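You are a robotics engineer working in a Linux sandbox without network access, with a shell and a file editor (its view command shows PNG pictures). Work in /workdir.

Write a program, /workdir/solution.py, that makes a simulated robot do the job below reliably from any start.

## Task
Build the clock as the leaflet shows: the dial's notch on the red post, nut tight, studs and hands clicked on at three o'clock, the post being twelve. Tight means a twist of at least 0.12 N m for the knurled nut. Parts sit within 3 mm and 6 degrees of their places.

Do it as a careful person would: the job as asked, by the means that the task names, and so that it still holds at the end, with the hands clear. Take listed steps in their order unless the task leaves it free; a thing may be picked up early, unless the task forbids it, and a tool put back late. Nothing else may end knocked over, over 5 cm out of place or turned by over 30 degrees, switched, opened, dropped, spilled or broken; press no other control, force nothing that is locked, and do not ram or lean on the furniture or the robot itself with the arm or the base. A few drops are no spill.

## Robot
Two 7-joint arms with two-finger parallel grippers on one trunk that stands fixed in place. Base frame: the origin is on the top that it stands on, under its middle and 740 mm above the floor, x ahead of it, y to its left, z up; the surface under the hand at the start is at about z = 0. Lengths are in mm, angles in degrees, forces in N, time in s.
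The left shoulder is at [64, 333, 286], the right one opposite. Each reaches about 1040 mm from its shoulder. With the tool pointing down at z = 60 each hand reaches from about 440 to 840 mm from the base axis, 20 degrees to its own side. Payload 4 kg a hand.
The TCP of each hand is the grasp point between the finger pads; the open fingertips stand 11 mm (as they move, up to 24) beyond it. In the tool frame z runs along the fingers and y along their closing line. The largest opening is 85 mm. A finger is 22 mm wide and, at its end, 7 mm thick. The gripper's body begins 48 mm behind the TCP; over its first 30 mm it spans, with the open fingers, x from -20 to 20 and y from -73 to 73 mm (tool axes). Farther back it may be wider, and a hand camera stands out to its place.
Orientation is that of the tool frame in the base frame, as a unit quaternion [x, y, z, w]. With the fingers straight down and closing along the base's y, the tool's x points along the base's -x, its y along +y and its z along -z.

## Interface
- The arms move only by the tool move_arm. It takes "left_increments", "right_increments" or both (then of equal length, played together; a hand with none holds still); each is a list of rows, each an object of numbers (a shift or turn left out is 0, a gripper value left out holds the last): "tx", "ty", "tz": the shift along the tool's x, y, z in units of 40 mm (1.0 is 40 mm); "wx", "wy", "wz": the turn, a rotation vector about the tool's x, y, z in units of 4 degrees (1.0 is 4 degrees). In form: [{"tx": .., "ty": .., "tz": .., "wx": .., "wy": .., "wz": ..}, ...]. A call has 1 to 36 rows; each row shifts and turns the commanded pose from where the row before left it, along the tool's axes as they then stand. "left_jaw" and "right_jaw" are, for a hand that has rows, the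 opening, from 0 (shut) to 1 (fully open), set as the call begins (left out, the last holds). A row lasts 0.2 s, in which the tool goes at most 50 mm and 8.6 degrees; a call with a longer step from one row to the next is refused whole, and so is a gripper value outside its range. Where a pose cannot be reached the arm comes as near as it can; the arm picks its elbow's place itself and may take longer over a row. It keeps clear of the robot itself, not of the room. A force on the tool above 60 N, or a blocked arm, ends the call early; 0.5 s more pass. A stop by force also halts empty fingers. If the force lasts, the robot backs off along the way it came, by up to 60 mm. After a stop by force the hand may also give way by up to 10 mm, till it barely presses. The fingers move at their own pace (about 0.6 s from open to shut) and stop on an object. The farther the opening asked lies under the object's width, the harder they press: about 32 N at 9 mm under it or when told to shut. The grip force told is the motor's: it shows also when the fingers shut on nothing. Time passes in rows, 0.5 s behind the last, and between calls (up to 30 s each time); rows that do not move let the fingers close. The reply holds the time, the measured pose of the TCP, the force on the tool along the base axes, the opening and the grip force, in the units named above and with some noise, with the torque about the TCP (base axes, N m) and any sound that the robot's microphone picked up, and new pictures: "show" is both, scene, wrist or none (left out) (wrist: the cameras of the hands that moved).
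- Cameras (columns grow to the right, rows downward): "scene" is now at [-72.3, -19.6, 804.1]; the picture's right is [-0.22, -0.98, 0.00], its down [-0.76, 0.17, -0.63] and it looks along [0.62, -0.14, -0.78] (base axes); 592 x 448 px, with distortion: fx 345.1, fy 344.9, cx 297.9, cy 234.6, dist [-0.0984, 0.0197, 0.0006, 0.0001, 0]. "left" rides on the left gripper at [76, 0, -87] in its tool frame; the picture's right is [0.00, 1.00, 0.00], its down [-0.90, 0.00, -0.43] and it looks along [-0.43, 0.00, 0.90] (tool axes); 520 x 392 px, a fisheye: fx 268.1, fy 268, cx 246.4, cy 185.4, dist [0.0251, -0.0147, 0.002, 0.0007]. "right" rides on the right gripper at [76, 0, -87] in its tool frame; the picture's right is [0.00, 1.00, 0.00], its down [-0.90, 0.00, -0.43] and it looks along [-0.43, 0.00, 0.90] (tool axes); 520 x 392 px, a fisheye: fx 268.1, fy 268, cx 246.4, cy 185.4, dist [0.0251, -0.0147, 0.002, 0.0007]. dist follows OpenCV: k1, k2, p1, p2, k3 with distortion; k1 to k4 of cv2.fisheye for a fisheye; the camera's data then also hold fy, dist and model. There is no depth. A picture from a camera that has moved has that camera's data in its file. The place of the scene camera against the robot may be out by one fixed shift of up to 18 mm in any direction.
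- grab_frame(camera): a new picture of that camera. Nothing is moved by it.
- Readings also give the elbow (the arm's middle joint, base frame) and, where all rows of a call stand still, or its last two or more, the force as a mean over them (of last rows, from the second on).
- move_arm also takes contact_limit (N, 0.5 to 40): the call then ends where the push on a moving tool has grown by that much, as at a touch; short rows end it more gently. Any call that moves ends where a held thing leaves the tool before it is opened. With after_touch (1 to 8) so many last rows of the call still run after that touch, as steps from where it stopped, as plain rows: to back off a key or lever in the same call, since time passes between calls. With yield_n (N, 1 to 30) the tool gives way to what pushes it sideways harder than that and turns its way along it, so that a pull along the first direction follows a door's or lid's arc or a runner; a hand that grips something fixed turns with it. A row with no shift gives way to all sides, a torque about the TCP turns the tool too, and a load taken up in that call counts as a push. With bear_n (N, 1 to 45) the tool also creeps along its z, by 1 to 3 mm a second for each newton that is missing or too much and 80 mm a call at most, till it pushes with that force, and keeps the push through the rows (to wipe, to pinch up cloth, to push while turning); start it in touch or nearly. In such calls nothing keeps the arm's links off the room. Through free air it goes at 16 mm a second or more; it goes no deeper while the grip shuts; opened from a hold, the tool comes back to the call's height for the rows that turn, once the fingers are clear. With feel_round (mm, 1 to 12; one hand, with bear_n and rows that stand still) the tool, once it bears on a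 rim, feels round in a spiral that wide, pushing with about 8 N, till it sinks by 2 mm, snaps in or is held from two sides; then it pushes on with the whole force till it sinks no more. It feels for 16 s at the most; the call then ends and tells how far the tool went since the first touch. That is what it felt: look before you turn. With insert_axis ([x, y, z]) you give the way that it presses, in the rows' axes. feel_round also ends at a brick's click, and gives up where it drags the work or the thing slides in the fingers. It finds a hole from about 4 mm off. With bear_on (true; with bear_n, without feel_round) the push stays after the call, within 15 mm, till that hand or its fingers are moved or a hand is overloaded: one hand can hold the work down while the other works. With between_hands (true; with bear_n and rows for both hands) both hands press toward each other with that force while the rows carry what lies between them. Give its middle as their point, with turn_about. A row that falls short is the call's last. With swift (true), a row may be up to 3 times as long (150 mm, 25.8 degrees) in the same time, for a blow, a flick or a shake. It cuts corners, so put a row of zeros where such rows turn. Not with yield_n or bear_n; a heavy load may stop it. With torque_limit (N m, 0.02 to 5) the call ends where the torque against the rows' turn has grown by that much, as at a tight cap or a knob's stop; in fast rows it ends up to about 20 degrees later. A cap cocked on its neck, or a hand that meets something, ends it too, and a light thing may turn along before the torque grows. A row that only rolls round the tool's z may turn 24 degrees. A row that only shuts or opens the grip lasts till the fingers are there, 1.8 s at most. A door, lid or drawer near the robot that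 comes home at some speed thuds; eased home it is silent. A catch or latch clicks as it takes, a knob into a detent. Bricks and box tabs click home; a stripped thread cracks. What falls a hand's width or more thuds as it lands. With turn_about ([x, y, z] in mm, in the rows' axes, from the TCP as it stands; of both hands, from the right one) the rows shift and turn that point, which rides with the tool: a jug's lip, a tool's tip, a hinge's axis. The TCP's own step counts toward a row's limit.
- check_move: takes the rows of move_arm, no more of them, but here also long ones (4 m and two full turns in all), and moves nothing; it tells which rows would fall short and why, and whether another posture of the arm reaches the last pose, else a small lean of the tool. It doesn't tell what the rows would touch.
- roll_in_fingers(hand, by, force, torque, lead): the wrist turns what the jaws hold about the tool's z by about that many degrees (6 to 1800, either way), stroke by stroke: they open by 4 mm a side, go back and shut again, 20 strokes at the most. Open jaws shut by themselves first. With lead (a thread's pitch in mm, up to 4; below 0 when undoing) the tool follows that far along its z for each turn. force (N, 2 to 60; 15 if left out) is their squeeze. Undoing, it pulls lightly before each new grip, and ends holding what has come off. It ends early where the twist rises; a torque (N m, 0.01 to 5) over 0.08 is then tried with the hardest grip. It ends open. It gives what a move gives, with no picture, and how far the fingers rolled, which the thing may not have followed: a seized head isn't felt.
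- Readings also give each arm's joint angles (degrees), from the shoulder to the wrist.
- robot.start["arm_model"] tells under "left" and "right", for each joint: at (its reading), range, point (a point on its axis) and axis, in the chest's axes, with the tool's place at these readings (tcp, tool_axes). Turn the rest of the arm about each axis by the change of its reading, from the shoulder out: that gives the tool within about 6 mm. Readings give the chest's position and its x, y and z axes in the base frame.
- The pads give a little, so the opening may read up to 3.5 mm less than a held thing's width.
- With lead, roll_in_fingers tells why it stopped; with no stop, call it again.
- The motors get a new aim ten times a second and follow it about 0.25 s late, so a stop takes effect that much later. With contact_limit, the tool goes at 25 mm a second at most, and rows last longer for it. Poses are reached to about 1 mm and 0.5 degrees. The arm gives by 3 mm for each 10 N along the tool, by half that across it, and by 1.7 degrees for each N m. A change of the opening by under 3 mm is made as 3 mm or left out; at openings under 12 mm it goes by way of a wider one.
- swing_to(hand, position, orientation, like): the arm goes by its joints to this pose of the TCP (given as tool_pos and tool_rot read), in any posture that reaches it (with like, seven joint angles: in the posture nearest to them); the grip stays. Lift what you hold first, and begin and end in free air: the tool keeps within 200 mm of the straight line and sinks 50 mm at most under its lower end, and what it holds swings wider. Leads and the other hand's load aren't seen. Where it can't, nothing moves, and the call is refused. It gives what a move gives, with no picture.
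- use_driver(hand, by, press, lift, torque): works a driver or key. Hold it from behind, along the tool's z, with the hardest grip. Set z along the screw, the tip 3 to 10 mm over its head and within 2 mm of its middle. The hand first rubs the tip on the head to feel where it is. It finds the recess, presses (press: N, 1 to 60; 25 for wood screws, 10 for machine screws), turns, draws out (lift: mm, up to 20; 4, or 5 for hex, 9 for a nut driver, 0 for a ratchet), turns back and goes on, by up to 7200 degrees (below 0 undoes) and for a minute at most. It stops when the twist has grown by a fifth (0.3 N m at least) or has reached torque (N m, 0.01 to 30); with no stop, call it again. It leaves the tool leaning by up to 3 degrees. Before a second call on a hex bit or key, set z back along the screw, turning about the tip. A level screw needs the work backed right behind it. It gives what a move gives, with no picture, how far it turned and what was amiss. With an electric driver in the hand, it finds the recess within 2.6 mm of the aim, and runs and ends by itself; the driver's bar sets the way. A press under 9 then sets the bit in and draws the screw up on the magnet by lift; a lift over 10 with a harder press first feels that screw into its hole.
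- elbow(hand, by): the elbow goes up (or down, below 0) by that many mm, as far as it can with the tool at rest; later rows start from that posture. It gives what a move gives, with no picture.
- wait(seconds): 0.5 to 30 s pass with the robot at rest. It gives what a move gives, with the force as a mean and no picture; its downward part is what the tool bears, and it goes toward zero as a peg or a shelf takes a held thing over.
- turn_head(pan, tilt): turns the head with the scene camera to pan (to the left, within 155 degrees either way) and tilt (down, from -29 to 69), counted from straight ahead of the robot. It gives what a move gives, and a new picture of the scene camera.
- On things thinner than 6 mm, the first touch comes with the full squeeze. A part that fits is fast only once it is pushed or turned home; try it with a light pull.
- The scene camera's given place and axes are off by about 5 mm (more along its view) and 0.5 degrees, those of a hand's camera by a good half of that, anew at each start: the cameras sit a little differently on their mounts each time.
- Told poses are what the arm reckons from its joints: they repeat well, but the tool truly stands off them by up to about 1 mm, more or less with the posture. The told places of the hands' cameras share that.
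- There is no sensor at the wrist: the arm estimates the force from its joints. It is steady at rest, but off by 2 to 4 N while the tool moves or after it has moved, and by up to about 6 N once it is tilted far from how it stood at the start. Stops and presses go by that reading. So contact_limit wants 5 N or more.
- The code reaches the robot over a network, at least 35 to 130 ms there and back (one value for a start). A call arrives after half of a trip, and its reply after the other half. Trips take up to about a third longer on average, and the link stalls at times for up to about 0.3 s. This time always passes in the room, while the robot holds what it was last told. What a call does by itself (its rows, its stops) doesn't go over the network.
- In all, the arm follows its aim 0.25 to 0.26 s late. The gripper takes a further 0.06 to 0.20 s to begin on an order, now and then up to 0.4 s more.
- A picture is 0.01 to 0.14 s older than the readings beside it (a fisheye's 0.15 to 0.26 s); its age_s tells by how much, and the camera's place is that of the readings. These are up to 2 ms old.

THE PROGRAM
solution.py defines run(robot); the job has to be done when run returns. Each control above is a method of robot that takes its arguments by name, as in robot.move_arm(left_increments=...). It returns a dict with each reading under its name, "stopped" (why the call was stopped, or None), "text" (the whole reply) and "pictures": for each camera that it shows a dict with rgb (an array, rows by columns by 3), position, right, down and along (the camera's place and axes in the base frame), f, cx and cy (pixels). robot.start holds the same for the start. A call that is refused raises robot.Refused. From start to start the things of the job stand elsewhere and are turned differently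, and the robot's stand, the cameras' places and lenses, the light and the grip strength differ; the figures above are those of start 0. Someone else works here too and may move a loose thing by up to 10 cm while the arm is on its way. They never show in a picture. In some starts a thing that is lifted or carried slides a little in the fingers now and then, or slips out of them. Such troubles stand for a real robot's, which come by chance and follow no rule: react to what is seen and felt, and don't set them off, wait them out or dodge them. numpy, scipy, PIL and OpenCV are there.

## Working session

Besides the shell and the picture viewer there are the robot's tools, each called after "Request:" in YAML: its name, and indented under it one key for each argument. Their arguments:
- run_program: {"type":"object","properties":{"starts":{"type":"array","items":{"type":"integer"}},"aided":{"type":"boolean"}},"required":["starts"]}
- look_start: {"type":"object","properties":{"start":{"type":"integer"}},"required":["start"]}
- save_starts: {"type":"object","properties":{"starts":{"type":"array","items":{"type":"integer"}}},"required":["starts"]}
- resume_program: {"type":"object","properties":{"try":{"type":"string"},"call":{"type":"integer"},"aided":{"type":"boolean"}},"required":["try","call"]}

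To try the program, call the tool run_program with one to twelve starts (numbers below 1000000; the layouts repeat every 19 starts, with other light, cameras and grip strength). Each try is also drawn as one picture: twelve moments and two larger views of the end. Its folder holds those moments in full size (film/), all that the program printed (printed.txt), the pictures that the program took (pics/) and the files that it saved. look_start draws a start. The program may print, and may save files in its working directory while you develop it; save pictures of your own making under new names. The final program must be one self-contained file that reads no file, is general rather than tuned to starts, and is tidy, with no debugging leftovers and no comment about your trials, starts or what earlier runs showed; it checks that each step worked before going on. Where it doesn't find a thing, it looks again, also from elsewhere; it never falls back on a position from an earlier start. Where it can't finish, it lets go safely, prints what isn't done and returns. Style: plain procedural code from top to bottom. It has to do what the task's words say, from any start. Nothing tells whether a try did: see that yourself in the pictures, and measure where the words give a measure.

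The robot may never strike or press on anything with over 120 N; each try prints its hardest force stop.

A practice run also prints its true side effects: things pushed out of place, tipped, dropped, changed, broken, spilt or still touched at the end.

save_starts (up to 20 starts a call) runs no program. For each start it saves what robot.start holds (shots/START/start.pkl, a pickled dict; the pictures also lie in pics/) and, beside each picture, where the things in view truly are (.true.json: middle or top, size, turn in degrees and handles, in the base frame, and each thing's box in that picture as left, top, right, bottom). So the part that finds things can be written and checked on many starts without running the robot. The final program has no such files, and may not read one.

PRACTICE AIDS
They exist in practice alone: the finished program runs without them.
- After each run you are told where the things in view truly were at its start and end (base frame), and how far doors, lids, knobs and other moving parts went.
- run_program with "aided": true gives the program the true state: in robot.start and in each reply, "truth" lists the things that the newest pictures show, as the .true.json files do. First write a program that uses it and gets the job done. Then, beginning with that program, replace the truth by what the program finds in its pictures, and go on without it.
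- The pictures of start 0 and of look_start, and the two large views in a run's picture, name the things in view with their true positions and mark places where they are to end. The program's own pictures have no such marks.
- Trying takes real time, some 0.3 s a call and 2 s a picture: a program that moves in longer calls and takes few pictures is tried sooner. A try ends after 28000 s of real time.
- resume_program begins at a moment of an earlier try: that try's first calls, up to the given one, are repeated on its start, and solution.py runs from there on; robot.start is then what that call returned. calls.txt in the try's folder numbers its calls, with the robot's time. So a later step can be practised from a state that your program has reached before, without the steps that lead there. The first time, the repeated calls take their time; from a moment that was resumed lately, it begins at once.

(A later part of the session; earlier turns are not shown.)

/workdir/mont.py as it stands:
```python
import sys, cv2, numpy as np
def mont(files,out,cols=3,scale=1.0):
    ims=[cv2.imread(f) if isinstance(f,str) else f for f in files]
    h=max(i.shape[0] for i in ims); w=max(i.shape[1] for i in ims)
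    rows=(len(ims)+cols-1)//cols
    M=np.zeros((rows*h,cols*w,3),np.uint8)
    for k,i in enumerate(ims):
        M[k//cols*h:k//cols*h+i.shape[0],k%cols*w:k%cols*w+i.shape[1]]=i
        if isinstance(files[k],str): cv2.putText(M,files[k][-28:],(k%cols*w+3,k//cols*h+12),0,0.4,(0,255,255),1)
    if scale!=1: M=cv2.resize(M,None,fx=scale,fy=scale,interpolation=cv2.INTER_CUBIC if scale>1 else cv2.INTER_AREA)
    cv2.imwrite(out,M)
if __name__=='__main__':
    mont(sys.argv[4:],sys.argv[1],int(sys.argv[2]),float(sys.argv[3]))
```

```bash
cd /workdir && cat src/e_grasp.py src/h_turn.py src/y_run.py src/zdev.py
```

```text
# ---------------------------------------------------------------- picking up and putting down

# How far along the fingers' width a small part may be taken from their middle, the best first.
SLIDES = (0, -3, 3, -5, 5, -7, 7, -11, 11, -16, 16, -22, 22)


def fixed_obstacles(with_hands=True):
    """Points along the upper edges of the fixtures, the jig and what is built on it."""
    blocks = [BOARD, RACK, BAR] + [(*rest[:4], 24) for rest in HAND_RESTS if with_hands]
    on_board = [box(half_x, half_y, z, spacing=2) + [x, y, 0, 0, 0] for x, y, half_x, half_y, z in blocks]
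    on_jig = [box(86, 86, 14), JIG_RIM, ring(3.5, 69, middle=(RED_POST_RADIUS, 0))]
    if "movement" in known["fitted"]:
        on_jig += [ring(8, 71), ring(2, SHAFT_TOP)]
    if "dial" in known["fitted"]:
        on_jig += [ring(DIAL_RADIUS, 61, count=120)]
        on_jig += [ring(6, 69, middle=HOLE_RADIUS * heading(way)[:2]) for way in known["studded"]]
    return np.vstack([to_base(known["board"], np.vstack(on_board)[:, :3]), to_base(known["jig"], np.vstack(on_jig)[:, :3])])


def brass_around(views, place, reach):
    """Points on the tops of the brass things round a place: where all views that see a point show brass."""
    brass, sighted = True, False
    for view in views:
        top, seen, points = top_view(view, brassiness(view), place, 15, reach, 1.0)
        brass, sighted = brass & ((top > 0.24) | ~seen), sighted | seen
    solid = cv2.morphologyEx((brass & sighted).astype(np.uint8), cv2.MORPH_OPEN, np.ones((4, 4), np.uint8))
    return points[cv2.dilate(solid, np.ones((3, 3), np.uint8)) > 0] + 4.5 * UP


def clearance(points, position, rotation, inner, opening):
    """The least distance of these points from the gripper, its fingers anywhere between two openings."""
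    x, y, z = ((points - position) @ rotation).T
    back, half = tip_reach(inner) - z, opening / 2
    half_x = np.interp(back, [20, 37, 48, 85, 100, 115], [11, 14, 20, 20, 38, 48])
    half_y = np.interp(back, [10, 18, 37, 48, 85, 100, 115], [half + 7.5, half + 14, half + 19, half + 33, 64 + half / 5, 64, 50])
    between = np.minimum(inner / 2 - np.abs(y), 68 - back)
    return float(np.min(np.max([np.abs(x) - half_x, np.abs(y) - half_y, between, -back], 0), initial=50))


def choose_grasp(kind, place, loose, yaws=range(0, 360, 10), slides=SLIDES, leans=range(0, -31, -6), usable=lambda grip: True):
    """The freest grasp of a part for which usable(grip) holds, as a grip with the tool's pose and the room round it; or None.

    With a slide of over 8 mm the fingers come down beside the part and move in sideways, nudging loose things off.
    A washer that lies flat is too thin for the fingers' ends, and is pinched lightly with their corners.
    A grasp that has missed before is taken to have less room than it seems to."""
    width, slant, options = PARTS[kind]["width"], turn(turn(UP * place[3]) @ [*place[4:], 0]), []
    on_rest = kind in HANDS and place[2] == HAND_RESTS[0][4]
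    fixed, loose = (points[np.hypot(*(points - place[:3]).T[:2]) < 170] for points in (fixed_obstacles(not on_rest), loose))
    depths, squeeze = (-1.5,) if on_rest else PARTS[kind]["tips"], PARTS[kind]["squeeze"]
    if kind in WASHERS and place[2] != BAR[4]:
        leans, depths, slides, squeeze = (-61, -54), (0,), (-7.2,), 2.1
    for lean in leans:
        for (rank, tips), yaw, slide in product(enumerate(depths), yaws, slides):
            rotation, entry = downward(yaw, lean), (slide - 5 * np.sign(slide)) * (abs(slide) > 8 and width < 30)
            position = (place[:3] + (tips + 11 * np.sin(np.radians(abs(lean)))) * UP + (slide - entry) * heading(yaw)
                        - tip_reach(width) * rotation[:, 2])
            grip = dict(kind=kind, lean=lean, yaw=yaw - place[3], offset=(place[:3] - position) @ rotation, tips=tips,
                        entry=entry * heading(yaw), squeeze=squeeze)
            position, rotation = grip["pose"] = place[:3] + slant @ (position - place[:3]), slant @ rotation
            if not reachable(position, rotation) or not usable(grip):
                continue
            high, crowd = (points[points[:, 2] > place[2] + tips] for points in (fixed, loose))
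            misses = sum(apart(place, missed) < 5 and abs(wrap(yaw - missed[3], 180)) < 25 for missed in known["missed"])
            for spare in (13, 10) if kind.endswith("movement") else (10, 7, 4.5):
                room = clearance(np.vstack([high, crowd]), position + grip["entry"], rotation, width, width + spare)
                if entry:
                    room = min(room, clearance(high, position, rotation, width, width + spare))
                room = min(room, 3) - 2 * misses
                merit = (room + 2 * min(room, 1) - 0.15 * abs(slide - slides[0]) - 2 * bool(entry) + 0.25 * spare
                         - 2.5 * rank - 0.002 * abs(roll_of(yaw, place) - roll_now()))
                options.append((merit, dict(grip, room=room, opening=width + spare)))
        if any(grip["room"] > 0 for _, grip in options):
            break
    return max(options, key=lambda option: option[0])[1] if options else None


def holding(grip):
    return -5 < gap() - PARTS[grip["kind"]]["width"] < 2.5 and known["reply"]["right_grip_force"] > 0.6


def loose_around(kind, place, views):
    """Points on the other brass things that lie round a part."""
    width = PARTS[kind]["width"]
    brass = brass_around(views, place, 130 if kind.endswith("washer") else 60 + width / 4)
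    own = -2.5 if kind.endswith("rubber washer") else 5.5 if kind == "lying stud" else 2.5
    return brass[np.hypot(*(brass - place[:3]).T[:2]) > width / 2 + own]


def pick_up(grip, place):
    """Takes a part as planned, after a last look at it. False where it has moved or didn't come along."""
    kind, (position, rotation), part = grip["kind"], grip["pose"], PARTS[grip["kind"]]
    travel(position + 32 * UP, yaw_of(rotation), grip["lean"], height=pose()[0][2], jaw=grip["opening"])
    seen, share = measure(kind, [look()], place, 0.0)
    log("  last look", seen - place, share)
    if share < 0.24 or apart(seen, place) > max(2.5, part["width"] / 14):
        return False
    error = at(seen - place, 0) / 2
    resting = grip["tips"] == 0
    if approach(position + error + grip["entry"] + resting * 3 * UP, rotation, limit=6) and grip["entry"].any():
        shift(-grip["entry"], step=2, contact_limit=8)
    if resting:
        if shift(-5.5 * UP, step=0.8, contact_limit=5)["stopped"]:
            shift(-UP, still=1)
    if pose()[0][2] < position[2] + (4.5 if kind.startswith("propped") else 2.5):
        grip["offset"] = (place[:3] + error - pose()[0]) @ pose()[1] * [1, 0, 1]
        set_jaw(part["width"] - grip["squeeze"])
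    if not holding(grip):
        set_jaw(grip["opening"])
    shift(34 * UP, step=8)
    known["missed"] = [] if holding(grip) else known["missed"] + [np.r_[place[:3], yaw_of(rotation)]]
    return holding(grip)


def drag_clear(kind, place, loose):
    """Drags a washer or a hand under the shut fingertips to where it has room."""
    points = np.vstack([fixed_obstacles(), loose])
    points = points[(points[:, 2] > min(place[2], 57) + 2) & (np.hypot(*(points - place[:3]).T[:2]) < 250)]

    def merit(stroke):
        rooms = [np.hypot(*(points - place[:3] - part * stroke).T[:2]).min(initial=50) for part in np.linspace(0.2, 1, 6)]
        edge = to_local(known["board"], place[:3] + stroke)[1] + BOARD[3] - 25
        return 3 * min(min(rooms) - PARTS[kind]["width"] / 2, 2) + rooms[-1] / 4 + min(edge, 0) - np.linalg.norm(stroke) / 20

    stroke = max((far * heading(way) for far in (25, 45, 70) for way in range(0, 360, 15)), key=merit)
    position = place[:3] + (PARTS[kind]["outline"][0, 2] + tip_reach(0)) * UP + 4 * heading(angle_of(stroke))
    yaw = max(bearing(place) + np.arange(90, 271, 15), key=lambda yaw: min(clearance(points, position, downward(yaw), 0, 0), 5)
              + min(clearance(points, position + stroke, downward(yaw), 0, 0), 5))
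    log("  drag", stroke, merit(stroke), yaw)
    travel(position + 35 * UP, yaw, height=pose()[0][2], jaw=0)
    if approach(position + 6 * UP, downward(yaw), (14, 0), limit=5):
        shift(-14 * UP, step=1, contact_limit=5)
    shift(stroke, step=4, bear_n=6)
    known["aim"]["right"] = pose()
    shift(35 * UP, step=8)
    known["lost"] = place[:3] + stroke / 2


def take(kind, grip, place, loose):
    """Picks a part up, or drags a flat one out of a tight spot first. False where it isn't in the fingers."""
    log("  grasp", grip and ({key: np.round(value, 1).tolist() for key, value in grip.items() if key not in ("kind", "pose")}, yaw_of(grip["pose"][1])))
    on_shaft = "movement" in known["fitted"] and apart(place, known["jig"]) < 4
    if kind.endswith(WASHERS + HANDS) and not on_shaft and (grip is None or grip["tips"] >= 0):
        tight = grip is None or not known["dragged"] and (grip["room"] < 1 or len(known["missed"]) > 0)
        known["dragged"] = tight
        if tight:
            drag_clear(kind, place, loose)
            return False
    if grip is None:
        raise Trouble("the %s is out of reach" % kind)
    return pick_up(grip, place)


def check_grip(grip, view):
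    """Measures how far the held part has slid along the fingers' width, and how far a hand has turned."""
    (position, rotation), kind = view["tool"], grip["kind"]
    place = np.r_[position + rotation @ grip["offset"], yaw_of(rotation) - grip["yaw"]]
    layer, outline, along = PARTS[kind]["layer"], PARTS[kind]["outline"], heading(yaw_of(rotation))
    if kind != "movement":
        view = dict(view, free=np.ones_like(view["free"]))
        between_fingers = np.abs(np.cos(np.radians(outline[:, 3] - grip["yaw"]))) > 0.7
        outline = outline[HUB_POINTS:] if kind in HANDS else outline[between_fingers]
    if kind == "rubber washer":
        outline = outline * [0.95, 0.95, 1, 1, 1]

    def moved(values):
        return place + np.r_[values[0] * along, values[1]]

    def drawing(view, values):
        return draw(view, outline, moved(values))

    image, turns = layer(view), range(-12, 13, 2) if kind in HANDS else [0]
    start = max(product(np.arange(-7, 7.1, 0.5), turns), key=lambda values: contrast(view, image, outline, moved(values)))
    values, share = fit([view], layer, drawing, start, [3, 6 * (kind in HANDS)], (3, 2, 2))
    log("  in hand", kind, values, share, "true", true_offset(place) @ along)
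    if share > 0.3:
        doubt = {"movement": 0.0, "rubber washer": 2.5, "hour hand": 0.0, "minute hand": 0.0}.get(kind, 1.0)
        seen = moved(values * [np.clip((abs(values[0]) - doubt) / 3, 0.25, 1), 1])
        grip["offset"], grip["yaw"] = (seen[:3] - position) @ rotation, yaw_of(rotation) - seen[3]


def seating(grip, seat, ways, margin=0):
    """The tool's pose that puts the held part at a seat, turned one of these ways, both in the clock's axes; or None."""
    for way in ways:
        rotation = downward(known["jig"][3] + way + grip["yaw"], grip["lean"])
        position = to_base(known["jig"], seat) - rotation @ grip["offset"]
        if reachable(position, rotation, margin):
            return position, rotation
    return None


def carry_aside(grip, roll):
    """Carries the held part low over the board to beside the jig, and checks the grip there against the plain board."""
    here, jig = known["aim"]["right"][0], known["jig"]
    far = apart(here, jig)
    way, distance = (angle_of(here - jig[:3]), min(far, 170)) if far > 100 else (known["board"][3], 170)
    aside = at(jig, TRAVEL_Z) + distance * heading(way)
    if far > 170:
        travel(at(aside, here[2]), bearing(aside) + roll, grip["lean"], height=here[2], still=0)
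    if holding(grip):
        travel(aside, bearing(aside) + roll, grip["lean"])
    if holding(grip):
        check_grip(grip, look())


def bring_over(grip, seat, ways):
    """Carries the held part over its seat and measures the jig there. Gives the pose that seats it, or None where it was lost."""
    for attempt in range(4):
        goal = seating(grip, seat, ways, 6) or seating(grip, seat, ways)
        if goal is None:
            raise Trouble("the seat of the %s is out of reach" % grip["kind"])
        if attempt == 0:
            carry_aside(grip, roll_of(yaw_of(goal[1]), goal[0]))
        if holding(grip):
            travel(at(goal[0], TRAVEL_Z), yaw_of(goal[1]), grip["lean"])
        if not holding(grip):
            return None
        if not track_jig(look()):
            find_jig_again(grip["lean"])
            continue
        way = min(ways, key=lambda way: abs(wrap(known["jig"][3] + way + grip["yaw"] - yaw_of(goal[1]))))
        better = seating(grip, seat, [way], -8)
        if better is not None and apart(better[0], goal[0]) < 12:
            return better
    raise Trouble("the jig doesn't stay in its place")


def fetch(name, hints, seat, ways):
    """Finds a part, picks it up and brings it over its seat. Gives the grip and the pose that seats it, or None."""
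    kind, place, views = find(name, hints)
    loose, hints[:] = loose_around(kind, place, views), [place]
    if kind != name:
        hints[:] = [turn_over(kind, place, loose)]
        return None
    round_part = not PARTS[name]["turns"]
    yaws = np.arange(0, 360, 10) if round_part else place[3] + np.arange(0, 360, 180 if name in HANDS else 90)
    slides = {"movement": (0, -6, 6, -12, 12), "hour hand": (0,), "minute hand": (0,)}.get(name, SLIDES)
    grip = choose_grasp(kind, place, loose, yaws, slides,
                        usable=lambda grip: seating(dict(grip, yaw=grip["yaw"] * (not round_part)), seat, ways, 10))
    if not take(kind, grip, place, loose):
        return None
    hints.clear()
    if round_part:
        grip["yaw"] = 0.0
    goal = bring_over(grip, seat, ways)
    return None if goal is None else (grip, *goal)


def let_go(grip, spare, z):
    """Opens the fingers a little and lifts the tool to the height z."""
    set_jaw(PARTS[grip["kind"]]["width"] + spare)
    move(at(known["aim"]["right"][0], z), step=8, still=2)


# ---------------------------------------------------------------- parts that lie wrong

SWUNG = ("hand", "movement")                    # the parts that take more than a quarter turn to be righted


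def spare_hole():
    """The way of the empty hole that studs are stood up in, and which is filled last: towards the rack, and not at the post."""
    empty = [way for way in (90, 180, 270) if way not in known["studded"]] or [0]
    return min(empty, key=lambda way: abs(wrap(known["jig"][3] + way - known["board"][3] + 30)))


def free_spot(grip, lean, rolls, middle, view):
    """The tool's pose that sets the held part down on a free patch of the board, and that patch.

    middle is the point of the part that is to come 7 mm over the board."""
    board, width, options = known["board"], PARTS[grip["kind"]]["width"], []
    obstacles = np.vstack([fixed_obstacles(), brass_around([view], to_base(board, [230, -40, 0]), 170)[::3]])
    middle = grip["offset"] + middle @ downward(grip["yaw"], grip["lean"])
    for u, v, roll in product(range(130, 200, 15), range(-110, 21, 15), rolls):
        point = to_base(board, [u, v, BOARD[4] + 7])
        rotation = downward(bearing(point) + roll, lean)
        position = point - rotation @ middle
        free = np.hypot(*(obstacles - point).T[:2]).min() - (40 if grip["kind"].endswith(SWUNG) else 22)
        room = min(clearance(obstacles, position, rotation, width, width + 12), free)
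        merit = min(room, 10) - abs(v + 50) / 100 - abs(roll - rolls[0]) / 30 + 100 * reachable(position, rotation)
        options.append((merit, position, rotation, point))
    best = max(options, key=lambda option: option[0])
    log("  free spot", best[0], to_local(board, best[3]), yaw_of(best[2]) - bearing(best[3]))
    return best[1:]


def lay_down(grip, lean):
    """Sets the held part down on the board with the tool at this lean; gives the point where it lies.

    A hand or a movement that stays level is laid so that there is room to swing it over.
    One that is swung lands on its far end."""
    kind, rolls, middle = grip["kind"], (105, 117, 90, 75), 4 * UP
    if kind.endswith(SWUNG) and lean == grip["lean"]:
        rolls, middle = [(255 + grip["yaw"]) % 360], np.array([20 * kind.endswith("hand"), 0, 4])
    elif kind.endswith(SWUNG):
        middle = np.array([PARTS[kind]["size"] - 7.5, 0, 1] if kind.endswith("hand") else [19, 0, 9])
    travel(to_base(known["board"], [210, -40, 170]), known["board"][3] + 90)
    position, rotation, point = free_spot(grip, lean, rolls, middle, look())
    travel(position + 35 * UP, yaw_of(rotation), lean)
    if holding(grip):
        approach(position - 1.5 * UP, rotation, (14, 7, 0), limit=5)
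        set_jaw(PARTS[kind]["width"] + 4)
        set_jaw(PARTS[kind]["width"] + 10)
        shift(30 * UP, step=6)
    return at(point, BOARD[4])


def stand_stud(grip):
    """Turns a stud that was picked up lying, and drops its pin into the dial's nearest hole; gives that point."""
    seat = HOLE_RADIUS * heading(spare_hole()) + SEAT["stud"] * UP
    upright = dict(kind="stud", lean=-86, yaw=0.0, offset=grip["offset"] + 6 * UP @ grip["pose"][1] + [-4, 0, 0])
    rotation = downward(bearing(to_base(known["jig"], seat)) + 108, upright["lean"])
    travel(to_base(known["jig"], seat + 25 * UP) - rotation @ upright["offset"], yaw_of(rotation), upright["lean"])
    if holding(grip):
        view = look()
        track_jig(view)
        check_grip(upright, view)
        position = to_base(known["jig"], seat) - rotation @ upright["offset"]
        lower_in(position, rotation, (14, 8, 5, 0))
        log("  stood at", pose()[0] - position)
        set_jaw(20)
        shift(30 * UP, step=6)
    return to_base(known["jig"], seat)


def turn_over(kind, place, loose):
    """Takes a part that lies wrong a step towards lying right, or moves it to where there is room for that.

    A stud or a nut gets a quarter turn; a hand or a movement on its back is swung past the upright.
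    Gives the place to look for it at afterwards."""
    def camera_clear(grip):
        return apart(grip["pose"][0] + grip["pose"][1] @ CAMERA, known["jig"]) > 135

    if kind.endswith("washer"):
        drag_clear(kind, place, loose)
        return place
    first_lean, last_lean = (28, -84) if kind.endswith("hand") else (36, -70) if kind.endswith("movement") else (0, -66)
    if kind.endswith(SWUNG):
        grip = kind.startswith("upturned") and choose_grasp(kind, place, loose, place[3:4], (8,), (first_lean,), camera_clear)
        plain = choose_grasp(kind, place, loose, place[3] + np.array([0, 180]), (0,))
    else:
        grip = choose_grasp(kind, place, loose, place[3] + np.arange(0, 360, PARTS[kind]["turns"] or 10), (-7, -6, -8))
        plain = choose_grasp(kind, place, loose)
    turning = grip and grip["room"] > (1 if kind.endswith(SWUNG) else -0.5)
    if not take(kind, grip if turning else plain, place, loose):
        return place
    if not turning:
        return lay_down(plain, plain["lean"])
    return stand_stud(grip) if kind == "lying stud" else lay_down(grip, last_lean)


# ---------------------------------------------------------------- the job

ORDER = ("movement", "rubber washer", "dial", "brass washer", "nut", "studs", "hour hand", "minute hand")


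def fit_part(name):
    """Does one step of the leaflet and checks it."""
    if name == "movement":
        fit_movement()
    elif name in WASHERS:
        fit_washer(name)
    elif name == "dial":
        fit_dial()
    elif name == "nut":
        fit_nut()
    elif name == "studs":
        fit_studs()
    else:
        fit_hand(name)


def survey():
    """Moves the left arm out of the way, brings the right one into its working posture and measures the bench."""
    move([330, 220, 380], hand="left")
    take_posture()
    find_board()
    find_jig()
    measure_board()


def withdraw():
    """Sets down on the board whatever the hand still holds, and takes the hand away from the clock."""
    known["aim"]["right"] = pose()
    move(at(pose()[0], max(pose()[0][2], TRAVEL_Z)), step=8)
    if "board" not in known:
        return
    if gap() > 2 and known["reply"]["right_grip_force"] > 2:
        patch = to_base(known["board"], [160, -40, TRAVEL_Z])
        move(patch)
        move(at(patch, 15), step=5, contact_limit=6)
        set_jaw(gap() + 10)
        move(patch, step=8)
    travel(to_base(known["board"], [200, 0, 280]), known["board"][3] + 45, jaw=85)


def run(robot):
    known.clear()
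    known.update(robot=robot, reply=robot.start, clicks=0, counted=0, fitted=[], studded=[])
    known["mount"] = {camera: np.zeros(6) for camera in ("right", "scene")}
    known["aim"] = {hand: pose(hand) for hand in ("left", "right")}
    try:
        survey()
        for name in ORDER:
            fit_part(name)
            known["fitted"].append(name)
        print("The clock is built.")
    except (Trouble, robot.Refused) as trouble:
        print("Stopped: %s. Not done: %s." % (trouble, ", ".join(name for name in ORDER if name not in known["fitted"])))
    try:
        withdraw()
    except (Trouble, robot.Refused) as trouble:
        print("The hand could not be withdrawn: %s." % trouble)
# ---- development hooks
import pickle as _pk, sys as _sys
np.set_printoptions(linewidth=200, suppress=True, precision=2)
_look, _command, _print = look, command, print
_log = open("log.txt", "w")
def log(*a): _print(*a, file=_log, flush=True)
def print(*a): log(*a); _print(*a)
def _state(): return {k: x for k, x in known.items() if k not in ("robot", "reply")}
def _truth(r):
    if "truth" in r: known["truth"] = r["truth"]
def tru(name):
    return [t for t in known.get("truth", []) if t["name"] == name]
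def look(camera="right"):
    r = known["robot"].grab_frame(camera=camera); _truth(r)
    v = view_of(r["pictures"][camera], camera)
    n = known["npic"] = known.get("npic", 0) + 1
    d = {k: x for k, x in v.items() if k not in ("image", "free")}
    known["ncall"] = known.get("ncall", 0) + 1
    d["known"] = _state()
    d["who"] = [_sys._getframe(i).f_code.co_name for i in (1, 2)]
    _pk.dump(d, open("v%03d.pkl" % n, "wb"))
    log("   [%d] pic %d %s %s" % (known["ncall"], n, camera, d["who"]))
    if "truth" in r: open("truth.txt", "a").write("pic %d: %s\n" % (n, "; ".join("%s %s y%s t%s" % (t["name"], t["centre"], t["yaw"], t["tilt"]) for t in r["truth"] if t["name"] not in ("leaflet", "clock work board"))))
    return v
def command(name, **a):
    known["ncall"] = known.get("ncall", 0) + 1
    r = _command(name, **a)
    h = "left" if ("left_increments" in a or a.get("hand") == "left") else "right"
    opts = {k.replace("_increments", "").replace("contact_limit", "cl"): (len(x) if k.endswith("increments") else (round(x, 2) if isinstance(x, float) else x)) for k, x in a.items() if k not in ("position", "orientation", "like") and x is not None}
    extra = {k: x for k, x in r.items() if not k.startswith(("left", "right", "chest", "head", "stopped")) and k not in ("text", "pictures", "t", "stopped", "truth")}
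    e = pose(h)[0] - known["aim"][h][0]
    log("   [%d] t%.0f %s%s p%s e%s F%s g%s/%s %s %s" % (known["ncall"], r["t"], "" if name == "move_arm" else name, str(opts).replace("'", ""), r[h + "_tool_pos"], np.round(e, 1), r[h + "_ft_force"], r[h + "_finger_gap"], r[h + "_grip_force"], (r["stopped"] or "")[:250], str(extra)[:500] if extra else ""))
    open("texts.txt", "a").write("[%d] %s\n" % (known["ncall"], r["text"]))
    return r
def mark(label):
    _pk.dump(_state(), open("state_%s.pkl" % label, "wb")); log("== mark", label, "call", known.get("ncall", 0))
def begin(robot, path=None):
    known.update(robot=robot, reply=robot.start, clicks=0, counted=0, missed=[], dragged=False, fitted=[], studded=[], mount={c: np.zeros(6) for c in ("left", "right", "scene")})
    known["aim"] = {h: pose(h) for h in ("left", "right")}
    _truth(robot.start)
    if path:
        known.update(_pk.loads(path))
def true_offset(place):
    T = [np.array(t["centre"]) - place[:3] for t in known.get("truth", [])]
    return min(T, key=lambda d: np.hypot(*d[:2]) + 0.3 * abs(d[2] - 5)) if T else np.zeros(3)
STEPS = [(n, lambda n=n: fit_part(n)) for n in ORDER]
```

```bash
cd /workdir && cat src/g_steps.py; cat st.py; cat build.py; cat full.py; ls runs | tail -30
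```

```text
# ---------------------------------------------------------------- the other parts, in the leaflet's order

BUSH = ring(4, BUSH_TOP, 18.5, count=20)
FREE_WAYS = (0, 180, 90, 270, 45, 135, 225, 315)


def across(way):
    """The tool's yaw across a direction of the clock, the one of the two that suits the wrist better."""
    return min(known["jig"][3] + way + np.array([90, -90]), key=lambda yaw: abs(roll_of(yaw, known["jig"]) - 180))


def height_at(name, seat, way=0.0):
    """Measures a part that stands over its seat, from where the tool is: its place, and the share of its outline."""
    view = look()
    track_jig(view)
    place = np.r_[to_base(known["jig"], seat), known["jig"][3] + way]
    turns = np.arange(-14, 15, 2) if name in HANDS else [0]
    start = clearest(name, view, [place + [0, 0, rise, angle] for rise in range(-1, 20) for angle in turns])
    seen, share = measure(name, [view], start, 3.0, 0.4)
    log("  height", name, seen - place, share)
    return seen - place, share


def fit_movement():
    hints, seat = next_part(), [0, 0, SEAT["movement"]]
    for _ in range(10):
        fetched = fetch("movement", hints, seat, (0, 90, 180, 270))
        if fetched is None:
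            continue
        grip, position, rotation = fetched
        if approach(position + 9 * UP, rotation):
            shift(-11 * UP, step=1.5, contact_limit=6)
        log("  movement at", pose()[0] - position)
        let_go(grip, 12, 100)
        views = close_views(at(known["jig"], SEAT["movement"]))
        track_jig(views[0])
        jig = known["jig"]
        body = np.r_[at(jig, SEAT["movement"] + 2), jig[3]]
        body, share = fit_place(views, darkness, box(28.3, 28.3, 16, 9), body, [3, 3, 4, 4], (7, 4, 3, 2))
        shaft, _ = fit_place(views, yellowness, BUSH, np.r_[at(body, 0), 0], [2, 2, 0, 0])
        log("  movement seat", body - jig, share, shaft - jig)
        if share > 0.6 and apart(body, jig) < 2 and body[2] < SEAT["movement"] + 1 and apart(shaft, jig) < 2.5:
            known["rim"] = JIG_RIM - np.r_[to_local(jig, shaft[:3]), 0, 0]
            known["jig"] = np.r_[shaft[:3], jig[3]]
            return
        hints[:] = [body]
    raise Trouble("the movement doesn't sit in the jig")


def thread_on(name, hints):
    """Lowers a washer or the nut over the shaft and lets go of it. False where it never got to the shaft."""
    seat = [0, 0, SEAT[name]]
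    ways = sorted(FREE_WAYS, key=lambda way: abs(roll_of(known["jig"][3] + way, known["jig"]) - 180))
    fetched = fetch(name, hints, seat, ways)
    for attempt in range(4):
        if fetched is None:
            return False
        grip, position, rotation = fetched
        last = SEAT[name] + 1.3 - min(grip["tips"], 0)
        heights = np.array([SHAFT_TOP + 9, SHAFT_TOP + 3, 79.5, 72.5, last])
        approach(position + (last - SEAT[name]) * UP, rotation, heights - last, limit=5)
        reached = SEAT[name] + pose()[0][2] - position[2]
        log("  threaded to", reached, pose()[0] - position)
        if holding(grip) and name != "rubber washer" and (75 if name == "nut" else BUSH_TOP - 2) < reached < 80:
            feel_in(8)
            reached = SEAT[name] + pose()[0][2] - position[2]
        if reached < 80 or not holding(grip) or attempt == 3:
            break
        goal = bring_over(grip, seat, ways)
        fetched = None if goal is None else (grip, *goal)
    let_go(grip, 10, 115)
    return True


def washer_seated(name):
    """Presses a washer down the shaft, and feels how high it stands over the surface round it. False where there is none."""
    thickness = PARTS[name]["outline"][0, 2]
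    for roll in (180, 130, 230, 90):
        sight_jig()
        jig, yaw = known["jig"], bearing(known["jig"]) + roll
        step = press_home(jig, yaw, 0, 11, SEAT[name], 5) - press_home(jig, yaw, 0, 30, SEAT[name], 5)
        log("  washer step", step)
        if step < thickness + 1.3:
            return step > thickness / 2
    raise Trouble("the %s is stuck on the shaft" % name)


def fit_washer(name):
    hints = next_part()
    for _ in range(16):
        if thread_on(name, hints) and washer_seated(name):
            return
    raise Trouble("the %s isn't on the shaft" % name)


def screw_down():
    """Rolls the nut down its thread until it resists with more than the twist asked for. False where it never does."""
    for _ in range(7):
        sight_jig()
        approach(at(known["jig"], SEAT["nut"] + 4 + tip_reach(16)), known["aim"]["right"][1], (16, 8, 0))
        reply = command("roll_in_fingers", hand="right", by=1800, force=20, torque=0.18, lead=0.75)
        known["aim"]["right"] = pose()
        move(at(pose()[0], 118), step=8, still=2)
        if "torque asked" in str(reply["stopped"]):
            return True
    return False


def fit_nut():
    hints = next_part()
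    for _ in range(12):
        if not thread_on("nut", hints):
            continue
        error, share = height_at("nut top", [0, 0, SEAT["nut"]])
        if share > 0.4 and error[2] < 10 and screw_down():
            error, share = height_at("nut top", [0, 0, SEAT["nut"]])
            if error[2] < 2.5:
                return
    raise Trouble("the nut isn't tight")


def snapped():
    """Whether more parts have clicked on, and not popped off again, than had been counted before."""
    return known["clicks"] > known["counted"]


def feel_in(push):
    """Feels the held part off a rim and into its seat."""
    shift(STILL, still=3, bear_n=push, feel_round=2.5, insert_axis=[float(value) for value in -UP @ pose()[1]])
    known["aim"]["right"] = pose()


def push_down(lowest, most):
    """Pushes down in steps, giving way sideways, until a click, too much force or the tool's lowest height."""
    rest = force()
    for _ in range(16):
        load = force() - rest
        if snapped() or load[2] > most or pose()[0][2] < lowest:
            break
        shift(at(np.clip(0.15 * load, -0.8, 0.8), -2.5), still=1)


def lower_in(position, rotation, lifts):
    """Lowers the held part to just over the pose that seats it. False where it stays on the rim of its seat."""
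    known["counted"] = known["clicks"]
    approach(position + 2 * UP, rotation, lifts, limit=5)
    log("  lowered to", pose()[0] - position)
    if 3.5 < pose()[0][2] - position[2] < 8:
        feel_in(9)
        log("  felt to", pose()[0] - position)
    return pose()[0][2] - position[2] <= 3.5


def press_home(point, yaw, lean, opening, top, most=40):
    """Presses on a part with the fingertips, either side of what stands in its middle, until it clicks or resists.

    Gives how far above the part's proper top they got to."""
    rotation, known["counted"] = downward(yaw, lean), known["clicks"]
    position = at(point, top) - tip_reach(opening) * rotation[:, 2]
    start = max(position[2] + 22, 113)
    travel(at(position, start), yaw, lean, height=pose()[0][2], jaw=opening)
    approach(position, rotation, (start - position[2], start - position[2] - 3, 0), limit=6)
    if most < 8 and pose()[0][2] > position[2] + 6:
        feel_in(8)
    push_down(position[2] - 3, most)
    rest = pose()[0][2] - position[2]
    log("  pressed to", pose()[0] - position, force(), snapped())
    move(at(position, start + 3), step=8)
    set_jaw(26)
    return rest


def place_part(name, hints, seat, ways, lifts):
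    """Fetches a stud or a hand and lowers it into its seat. Gives the grip and the pose that seats it, or None.

    Where it won't go in, it is laid on the board, so that the seat and the part can be looked at afresh."""
    fetched = fetch(name, hints, seat, ways)
    for attempt in range(3):
        if fetched is None or lower_in(*fetched[1:], lifts):
            return fetched
        grip = fetched[0]
        goal = bring_over(grip, seat, ways) if attempt < 2 else None
        fetched = None if goal is None else (grip, *goal)
    shift(30 * UP, step=8)
    hints[:] = [to_base(known["jig"], seat), lay_down(grip, grip["lean"])]
    return None


def fit_stud(way):
    hints, seat = next_part(), HOLE_RADIUS * heading(way) + SEAT["stud"] * UP
    for _ in range(16):
        if known["clicks"] > len(known["studded"]):     # a stud has clicked in where it was only stood up
            known["studded"].append(spare_hole())
        if way in known["studded"]:
            return
        placed = place_part("stud", hints, seat, way + np.array(FREE_WAYS[:2] if way == 0 else FREE_WAYS), (16, 10, 5, 0))
        if placed is None:
            continue
        grip, position, _ = placed
        push_down(position[2] - 1.5, 22)
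        log("  pushed to", pose()[0] - position, force(), snapped())
        let_go(grip, 8, 115)
        if not snapped():
            press_stud(way)
        if snapped():
            known["studded"].append(way)
            return
        hints[:] = [to_base(known["jig"], seat)]
    raise Trouble("a stud isn't clicked in")


def press_stud(way):
    """Presses on the stud in a hole with the shut fingers, turned so that they miss the red post."""
    point = to_base(known["jig"], HOLE_RADIUS * heading(way))
    yaw = bearing(point) + 180 if way else across(way)
    press_home(point, yaw, lean_for(point), 0, SEAT["stud"] + 8, 32)


def fit_studs():
    for way in sorted((0, 90, 180, 270), key=lambda way: way == spare_hole()):
        fit_stud(way)
    for way in known["studded"]:
        if known["clicks"] < 4:
            sight_jig()
            press_stud(way)
    if known["clicks"] < 4:
        raise Trouble("a stud has come loose")


def turn_hand(grip, seat, way, error):
    """Takes a hand that sits on the shaft by its hub, and turns it back by what it is off."""
    position, rotation = seating(dict(grip, offset=grip["offset"] * UP), seat, [way], -15)
    travel(at(position, 130), yaw_of(rotation) + error[3], jaw=22)
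    approach(position + 1.5 * UP, known["aim"]["right"][1], limit=6)
    set_jaw(PARTS[grip["kind"]]["width"] - 3)
    move(known["aim"]["right"][0], rotation, swing=3, still=1)
    let_go(grip, 10, 130)


def set_hand(grip, seat, way):
    """Turns a hand that sits loose on the shaft to its hour, and presses it home. False where it doesn't click."""
    presses = 0
    for _ in range(7):
        error, share = height_at(grip["kind"], seat, way)
        if snapped() and share > 0.5 and abs(error[3]) > 6:
            raise Trouble("the %s has clicked on askew" % grip["kind"])
        if snapped():
            return True
        if share < 0.4 or error[2] > 4 or presses == 2:
            break
        if abs(error[3]) > 2.5:
            turn_hand(grip, seat, way, error)
        else:
            presses += 1
            press_home(known["jig"], across(way), 0, 14, seat[2] + 5.5)
    return False


def fit_hand(name):
    hints, seat, way = next_part(), [0, 0, SEAT[name]], -90 if name == "hour hand" else 0
    for _ in range(16):
        placed = place_part(name, hints, seat, [way], np.array([SHAFT_TOP + 8, SHAFT_TOP + 2.5, SEAT[name] + 2]) - SEAT[name] - 2)
        if placed is None:
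            continue
        let_go(placed[0], 10, 130)
        if set_hand(placed[0], seat, way):
            return
        hints[:] = [to_base(known["jig"], seat)]
    raise Trouble("the %s isn't clicked on" % name)
def run(robot):
    begin(robot,STATE)
    import traceback
    try:
        fit_studs(); print('studs done')
    except Trouble as trouble:
        print("Stopped:", trouble)
    except Exception:
        print(traceback.format_exc()[-900:])
    withdraw()
"""build.py exp.py [run label|picNo]: solution.py = src + dev hooks + experiment"""
import sys,glob,pickle
s=''.join(open(f).read() for f in sorted(glob.glob('/workdir/src/[a-y]_*.py')))
if len(sys.argv)>1:
    s+='\n'+open('/workdir/src/zdev.py').read()
    st=None
    if len(sys.argv)>2:
        R=glob.glob(f'/workdir/runs/{sys.argv[2]}')[0]
        d=pickle.load(open(f'{R}/v{int(sys.argv[3]):03d}.pkl','rb'))['known'] if sys.argv[3].isdigit() else pickle.load(open(f'{R}/state_{sys.argv[3]}.pkl','rb'))
        d.pop('aim',None); d.pop('truth',None)
        st=pickle.dumps(d); print('resume at call',d['ncall'])
    s+=f'\nSTATE={st!r}\n'+open(sys.argv[1]).read()
open('/workdir/solution.py','w').write(s.rstrip('\n')+'\n')
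compile(s,'solution.py','exec')
def run(robot):
    begin(robot,STATE)
    import traceback
    try:
        if STATE is None: survey(); mark('survey')
        for name, step in STEPS:
            if name in known['fitted']: continue
            step(); known["fitted"].append(name); mark(name.replace(' ','_'))
        print('all done')
    except Trouble as trouble:
        print("Stopped:", trouble, known['fitted'])
    except Exception:
        print(traceback.format_exc()[-900:])
    withdraw()
073_start190
073_start191
073_start192
073_start193
073_start194
074_start195
074_start196
074_start197
074_start198
074_start199
074_start200
074_start201
074_start202
074_start203
074_start204
074_start205
075_start206
075_start207
075_start208
075_start209
075_start210
075_start211
075_start213
075_start214
075_start215
075_start216
075_start217
075_start231
076_start209
076_start216
```

```bash
cd /workdir && cat src/c_jig.py; ls runs/075_start216 runs/075_start216/pics | head -70; sed -n 20,60p runs/075_start216/calls.txt | cut -c1-200
```

```text
# ---------------------------------------------------------------- the board and the jig

POSTS = [HOLE_RADIUS * heading(way)[:2] for way in (0, 90, 180, 270)]
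JIG_RIM = np.vstack([box(36.8, 36.8, 43)] + [ring(7, 55, middle=post, count=16) for post in POSTS])

# Where the hand camera looks for things from: the TCP in the board's axes.
LOOKOUTS = [(250, -25, 190), (250, 120, 190), (30, -25, 190), (30, 110, 190), (420, 20, 190), (-130, -10, 190)]


def find_board():
    """Finds the blue board with the scene camera."""
    def pattern(x, y):
        distance = strip(-BOARD[2], BOARD[2], BOARD[3])(x, y)
        return 2 * (distance < 0) - (distance < 30) - (distance < -40)

    for pan in (None, -25, -50, 0, 25):
        if pan is not None:
            command("turn_head", pan=pan, tilt=50)
        view = look("scene")
        blueness = -np.clip(warmth(view), -0.8, 0.8)
        place, score = match(view, blueness, [650, -300], BOARD[4], 500, 7, pattern, 460, np.arange(46, 226, 2))[0]
        log("board", place, score)
        if score > 0.13:
            known["board"] = np.r_[at(place, 0), place[3]]
            return
    raise Trouble("the work board is not in sight")


def look_out(u, v, z):
    """A view across the board from this point above it."""
    point = to_base(known["board"], [u, v, z])
    lean = lean_for(point + 30 * heading(bearing(point)))
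    travel(point, known["board"][3] + (90 if lean == 0 else 50), lean, jaw=85)
    return look()


def measure_board():
    """Corrects the board's place by its stud rack."""
    for lookout in LOOKOUTS[:2] + [(230, -10, 150)]:
        view, board = look_out(*lookout), known["board"]
        rack, _ = match(view, woodiness(view), to_base(board, [*RACK[:2], 0]), RACK[4], 70, 2,
                        rimmed(10, strip(-64, 64, 11)), 80, board[3] + np.arange(-8, 9, 2))[0]
        rack, share = fit_place([view], red_light, box(*RACK[2:4], 0), rack, [5, 5, 0, 3], (5, 4, 3, 2, 1.5))
        log("rack", rack, share)
        if share > 0.55:
            known["board"] = np.r_[to_base(rack, [-RACK[0], -RACK[1], -RACK[4]]), rack[3]]
            return
    raise Trouble("the stud rack is not in sight")


def find_jig():
    """Finds the jig from above the board, then measures it and the mount of the hand camera from four sides."""
    yaw = known["board"][3] - 90
    for u in (100, 20, 200):
        travel(to_base(known["board"], [u, 0, 310]), yaw, jaw=85)
        view = look()
        nest = rimmed(19, strip(-35, 35, 35))
        place, _ = match(view, woodiness(view), known["board"], 43, 330, 3, nest, 78, range(0, 90, 5))[0]
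        views = []
        for way, z in ((0, 150), (90, 110), (180, 100), (270, 130)):
            travel(at(place, z) + heading(yaw + way) * (54 - 0.4 * z), yaw + way)
            views.append(dict(look(), index=len(views)))
        jig, mount, share = calibrate(views, np.r_[place[:2], 0, place[3]])
        log("jig", jig, mount, share)
        if share > 0.7:
            known["mount"]["right"] = mount
            known["jig"], known["rim"] = np.r_[jig[:3], twelve_way(views, jig)], JIG_RIM
            return
    raise Trouble("the jig is not in sight")


def calibrate(views, jig):
    """The jig's place and the camera's mount that fit these views; each view may be a little off as well."""
    def drawing(view, values):
        mount = values[4:10] + np.r_[values[10:].reshape(-1, 3)[view["index"]], 0, 0, 0]
        return draw(dict(view, mount=mount), outline, values[:4])

    count, outline = 3 * len(views), box(36.8, 36.8, 43, 23)
    values, _ = fit(views, warmth, drawing, np.r_[jig, np.zeros(6 + count)],
                    [20, 20, 0, 10, 6, 6, 6, 0, 0, 0] + [0] * count, (18, 10, 6), 0.05)
    outline = JIG_RIM
    values, share = fit(views, red_light, drawing, values,
                        [20, 20, 0, 10, 6, 6, 6, 0.5, 0.5, 0.5] + [0.4] * count, (5, 4, 3, 2, 1.5, 1.5))
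    return values[:4], values[4:10], share


def twelve_way(views, jig):
    """The direction from the jig's middle to its red post."""
    ways = jig[3] + np.arange(4) * 90
    points = np.array([at(jig, 62) + RED_POST_RADIUS * heading(way) for way in ways])
    reds = sum(sample(redness(view), project(view, points)) for view in views)
    return wrap(ways[np.argmax(reds)])


def dial_outline(z=0.0):
    """The dial's rim, its holes and the studs that are in them."""
    holes = [ring(-3.75, z + 6, 0, HOLE_RADIUS * heading(way)[:2], 10) for way in (90, 180, 270) if way not in known["studded"]]
    studs = [ring(-5.9, z + 6, -7.6, HOLE_RADIUS * heading(way)[:2], 16) for way in known["studded"]]
    return np.vstack([ring(84.7, z + 6, 6, count=72)[2:-1]] + holes + studs)


def landmark():
    """What the jig is measured by: its dial once that is on, before that its wooden rim and its posts."""
    return (brightness, dial_outline(SEAT["dial"])) if "dial" in known["fitted"] else (red_light, known["rim"])


def track_jig(view):
    """Measures the jig anew. False where it isn't where it was."""
    jig, share = fit_place([view], *landmark(), known["jig"], [3, 3, 0, 3], (7, 4, 3, 2, 1.5))
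    log("  track", jig - known["jig"], share)
    if share > 0.4:
        known["jig"] = jig
    return share > 0.4


def find_jig_again(lean=0.0):
    """Looks for the jig round the place that it was moved from, whatever the hand holds."""
    def posts(x, y):
        return np.min([np.hypot(x - post[0], y - post[1]) for post in POSTS], 0) - 7

    old, with_dial = known["jig"], "dial" in known["fitted"]
    pattern, z = (rimmed(9, disc(DIAL_RADIUS, 70)), 61) if with_dial else (rimmed(6, posts), 55)
    for roll in (180, 110, 250):
        yaw = bearing(old) + roll
        travel(at(old, 260) + 45 * heading(yaw), yaw, lean)
        view = look()
        place, _ = match(view, landmark()[0](view), old, z, 140, 2, pattern, 95, old[3] + np.arange(-45, 45, 3))[0]
        twelve = notch_way(view, at(place, SEAT["dial"])) if with_dial else twelve_way([view], place)
        known["jig"] = np.r_[place[:2], 0, twelve]
        if track_jig(view):
            return
        known["jig"] = old
    raise Trouble("the jig has gone out of sight")


def sight_jig():
    """Goes over the jig and measures it. False where it had been moved."""
    for attempt in range(3):
        travel(at(known["jig"], 120), bearing(known["jig"]) + 180, height=120, jaw=26)
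        if track_jig(look()):
            return attempt == 0
        find_jig_again()
    raise Trouble("the jig doesn't stay in its place")


runs/075_start216:
calls.txt
film
film.png
pics
printed.txt
solution.py

runs/075_start216/pics:
000_left.json
000_left.png
000_right.json
000_right.png
000_scene.json
000_scene.png
005_scene.json
005_scene.png
008_right.json
008_right.png
010_right.json
010_right.png
013_right.json
013_right.png
015_right.json
015_right.png
018_right.json
018_right.png
020_right.json
020_right.png
022_right.json
022_right.png
025_right.json
025_right.png
027_right.json
027_right.png
029_right.json
029_right.png
039_right.json
039_right.png
043_right.json
043_right.png
045_right.json
045_right.png
047_right.json
047_right.png
050_right.json
050_right.png
052_right.json
052_right.png
055_right.json
055_right.png
057_right.json
057_right.png
059_right.json
059_right.png
062_right.json
062_right.png
064_right.json
064_right.png
066_right.json
066_right.png
069_right.json
069_right.png
071_right.json
071_right.png
073_right.json
073_right.png
076_right.json
076_right.png
078_right.json
20 38.5 s grab_frame
21 39.8 s move_arm
22 39.9 s grab_frame
23 42.3 s move_arm
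24 42.4 s grab_frame
25 43.2 s move_arm
26 44.3 s move_arm
27 45.5 s move_arm
28 47.4 s move_arm
29 49.0 s move_arm
30 54.5 s move_arm
31 56.0 s move_arm
32 56.1 s grab_frame
33 57.6 s move_arm
34 62.6 s move_arm
35 62.6 s grab_frame
36 65.3 s move_arm
37 65.3 s grab_frame
38 67.5 s move_arm
39 67.5 s grab_frame
40 69.7 s move_arm
41 69.7 s grab_frame
42 71.1 s move_arm
43 71.2 s grab_frame
44 75.3 s move_arm
45 75.4 s grab_frame
46 78.6 s move_arm
47 78.6 s grab_frame
48 80.0 s move_arm
49 80.0 s grab_frame
50 84.1 s move_arm
51 84.2 s grab_frame
52 87.4 s move_arm
53 87.4 s grab_frame
54 88.8 s move_arm
55 88.9 s grab_frame
56 92.9 s move_arm
57 93.0 s grab_frame
58 96.2 s move_arm
59 96.2 s grab_frame
60 97.6 s move_arm
```

```bash
cd /workdir && ls runs/075_start216/pics/*.png | wc -l; ls runs/075_start216/pics/*.png | head -40 | tr '\n' ' '; ls runs/076_start216; cat runs/075_start216/printed.txt | cut -c1-600
```

```text
45
runs/075_start216/pics/000_left.png runs/075_start216/pics/000_right.png runs/075_start216/pics/000_scene.png runs/075_start216/pics/005_scene.png runs/075_start216/pics/008_right.png runs/075_start216/pics/010_right.png runs/075_start216/pics/013_right.png runs/075_start216/pics/015_right.png runs/075_start216/pics/018_right.png runs/075_start216/pics/020_right.png runs/075_start216/pics/022_right.png runs/075_start216/pics/025_right.png runs/075_start216/pics/027_right.png runs/075_start216/pics/029_right.png runs/075_start216/pics/039_right.png runs/075_start216/pics/043_right.png runs/075_start216/pics/045_right.png runs/075_start216/pics/047_right.png runs/075_start216/pics/050_right.png runs/075_start216/pics/052_right.png runs/075_start216/pics/055_right.png runs/075_start216/pics/057_right.png runs/075_start216/pics/059_right.png runs/075_start216/pics/062_right.png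 runs/075_start216/pics/064_right.png runs/075_start216/pics/066_right.png runs/075_start216/pics/069_right.png runs/075_start216/pics/071_right.png runs/075_start216/pics/073_right.png runs/075_start216/pics/076_right.png runs/075_start216/pics/078_right.png runs/075_start216/pics/080_right.png runs/075_start216/pics/083_right.png runs/075_start216/pics/085_right.png runs/075_start216/pics/087_right.png runs/075_start216/pics/090_right.png runs/075_start216/pics/092_right.png runs/075_start216/pics/094_right.png runs/075_start216/pics/097_right.png runs/075_start216/pics/099_right.png calls.txt
film
film.png
log.txt
pics
printed.txt
solution.py
state_survey.pkl
texts.txt
truth.txt
v001.pkl
v002.pkl
v003.pkl
v004.pkl
v005.pkl
v006.pkl
v007.pkl
Stopped: the movement doesn't sit in the jig. Not done: movement, rubber washer, dial, brass washer, nut, studs, hour hand, minute hand.
```

```bash
cd /workdir && P=runs/075_start216/pics; python mont.py v/m1.png 3 1 $P/029_right.png $P/039_right.png $P/043_right.png $P/045_right.png $P/047_right.png $P/050_right.png $P/052_right.png $P/055_right.png $P/057_right.png
```

```text
(no output)
```

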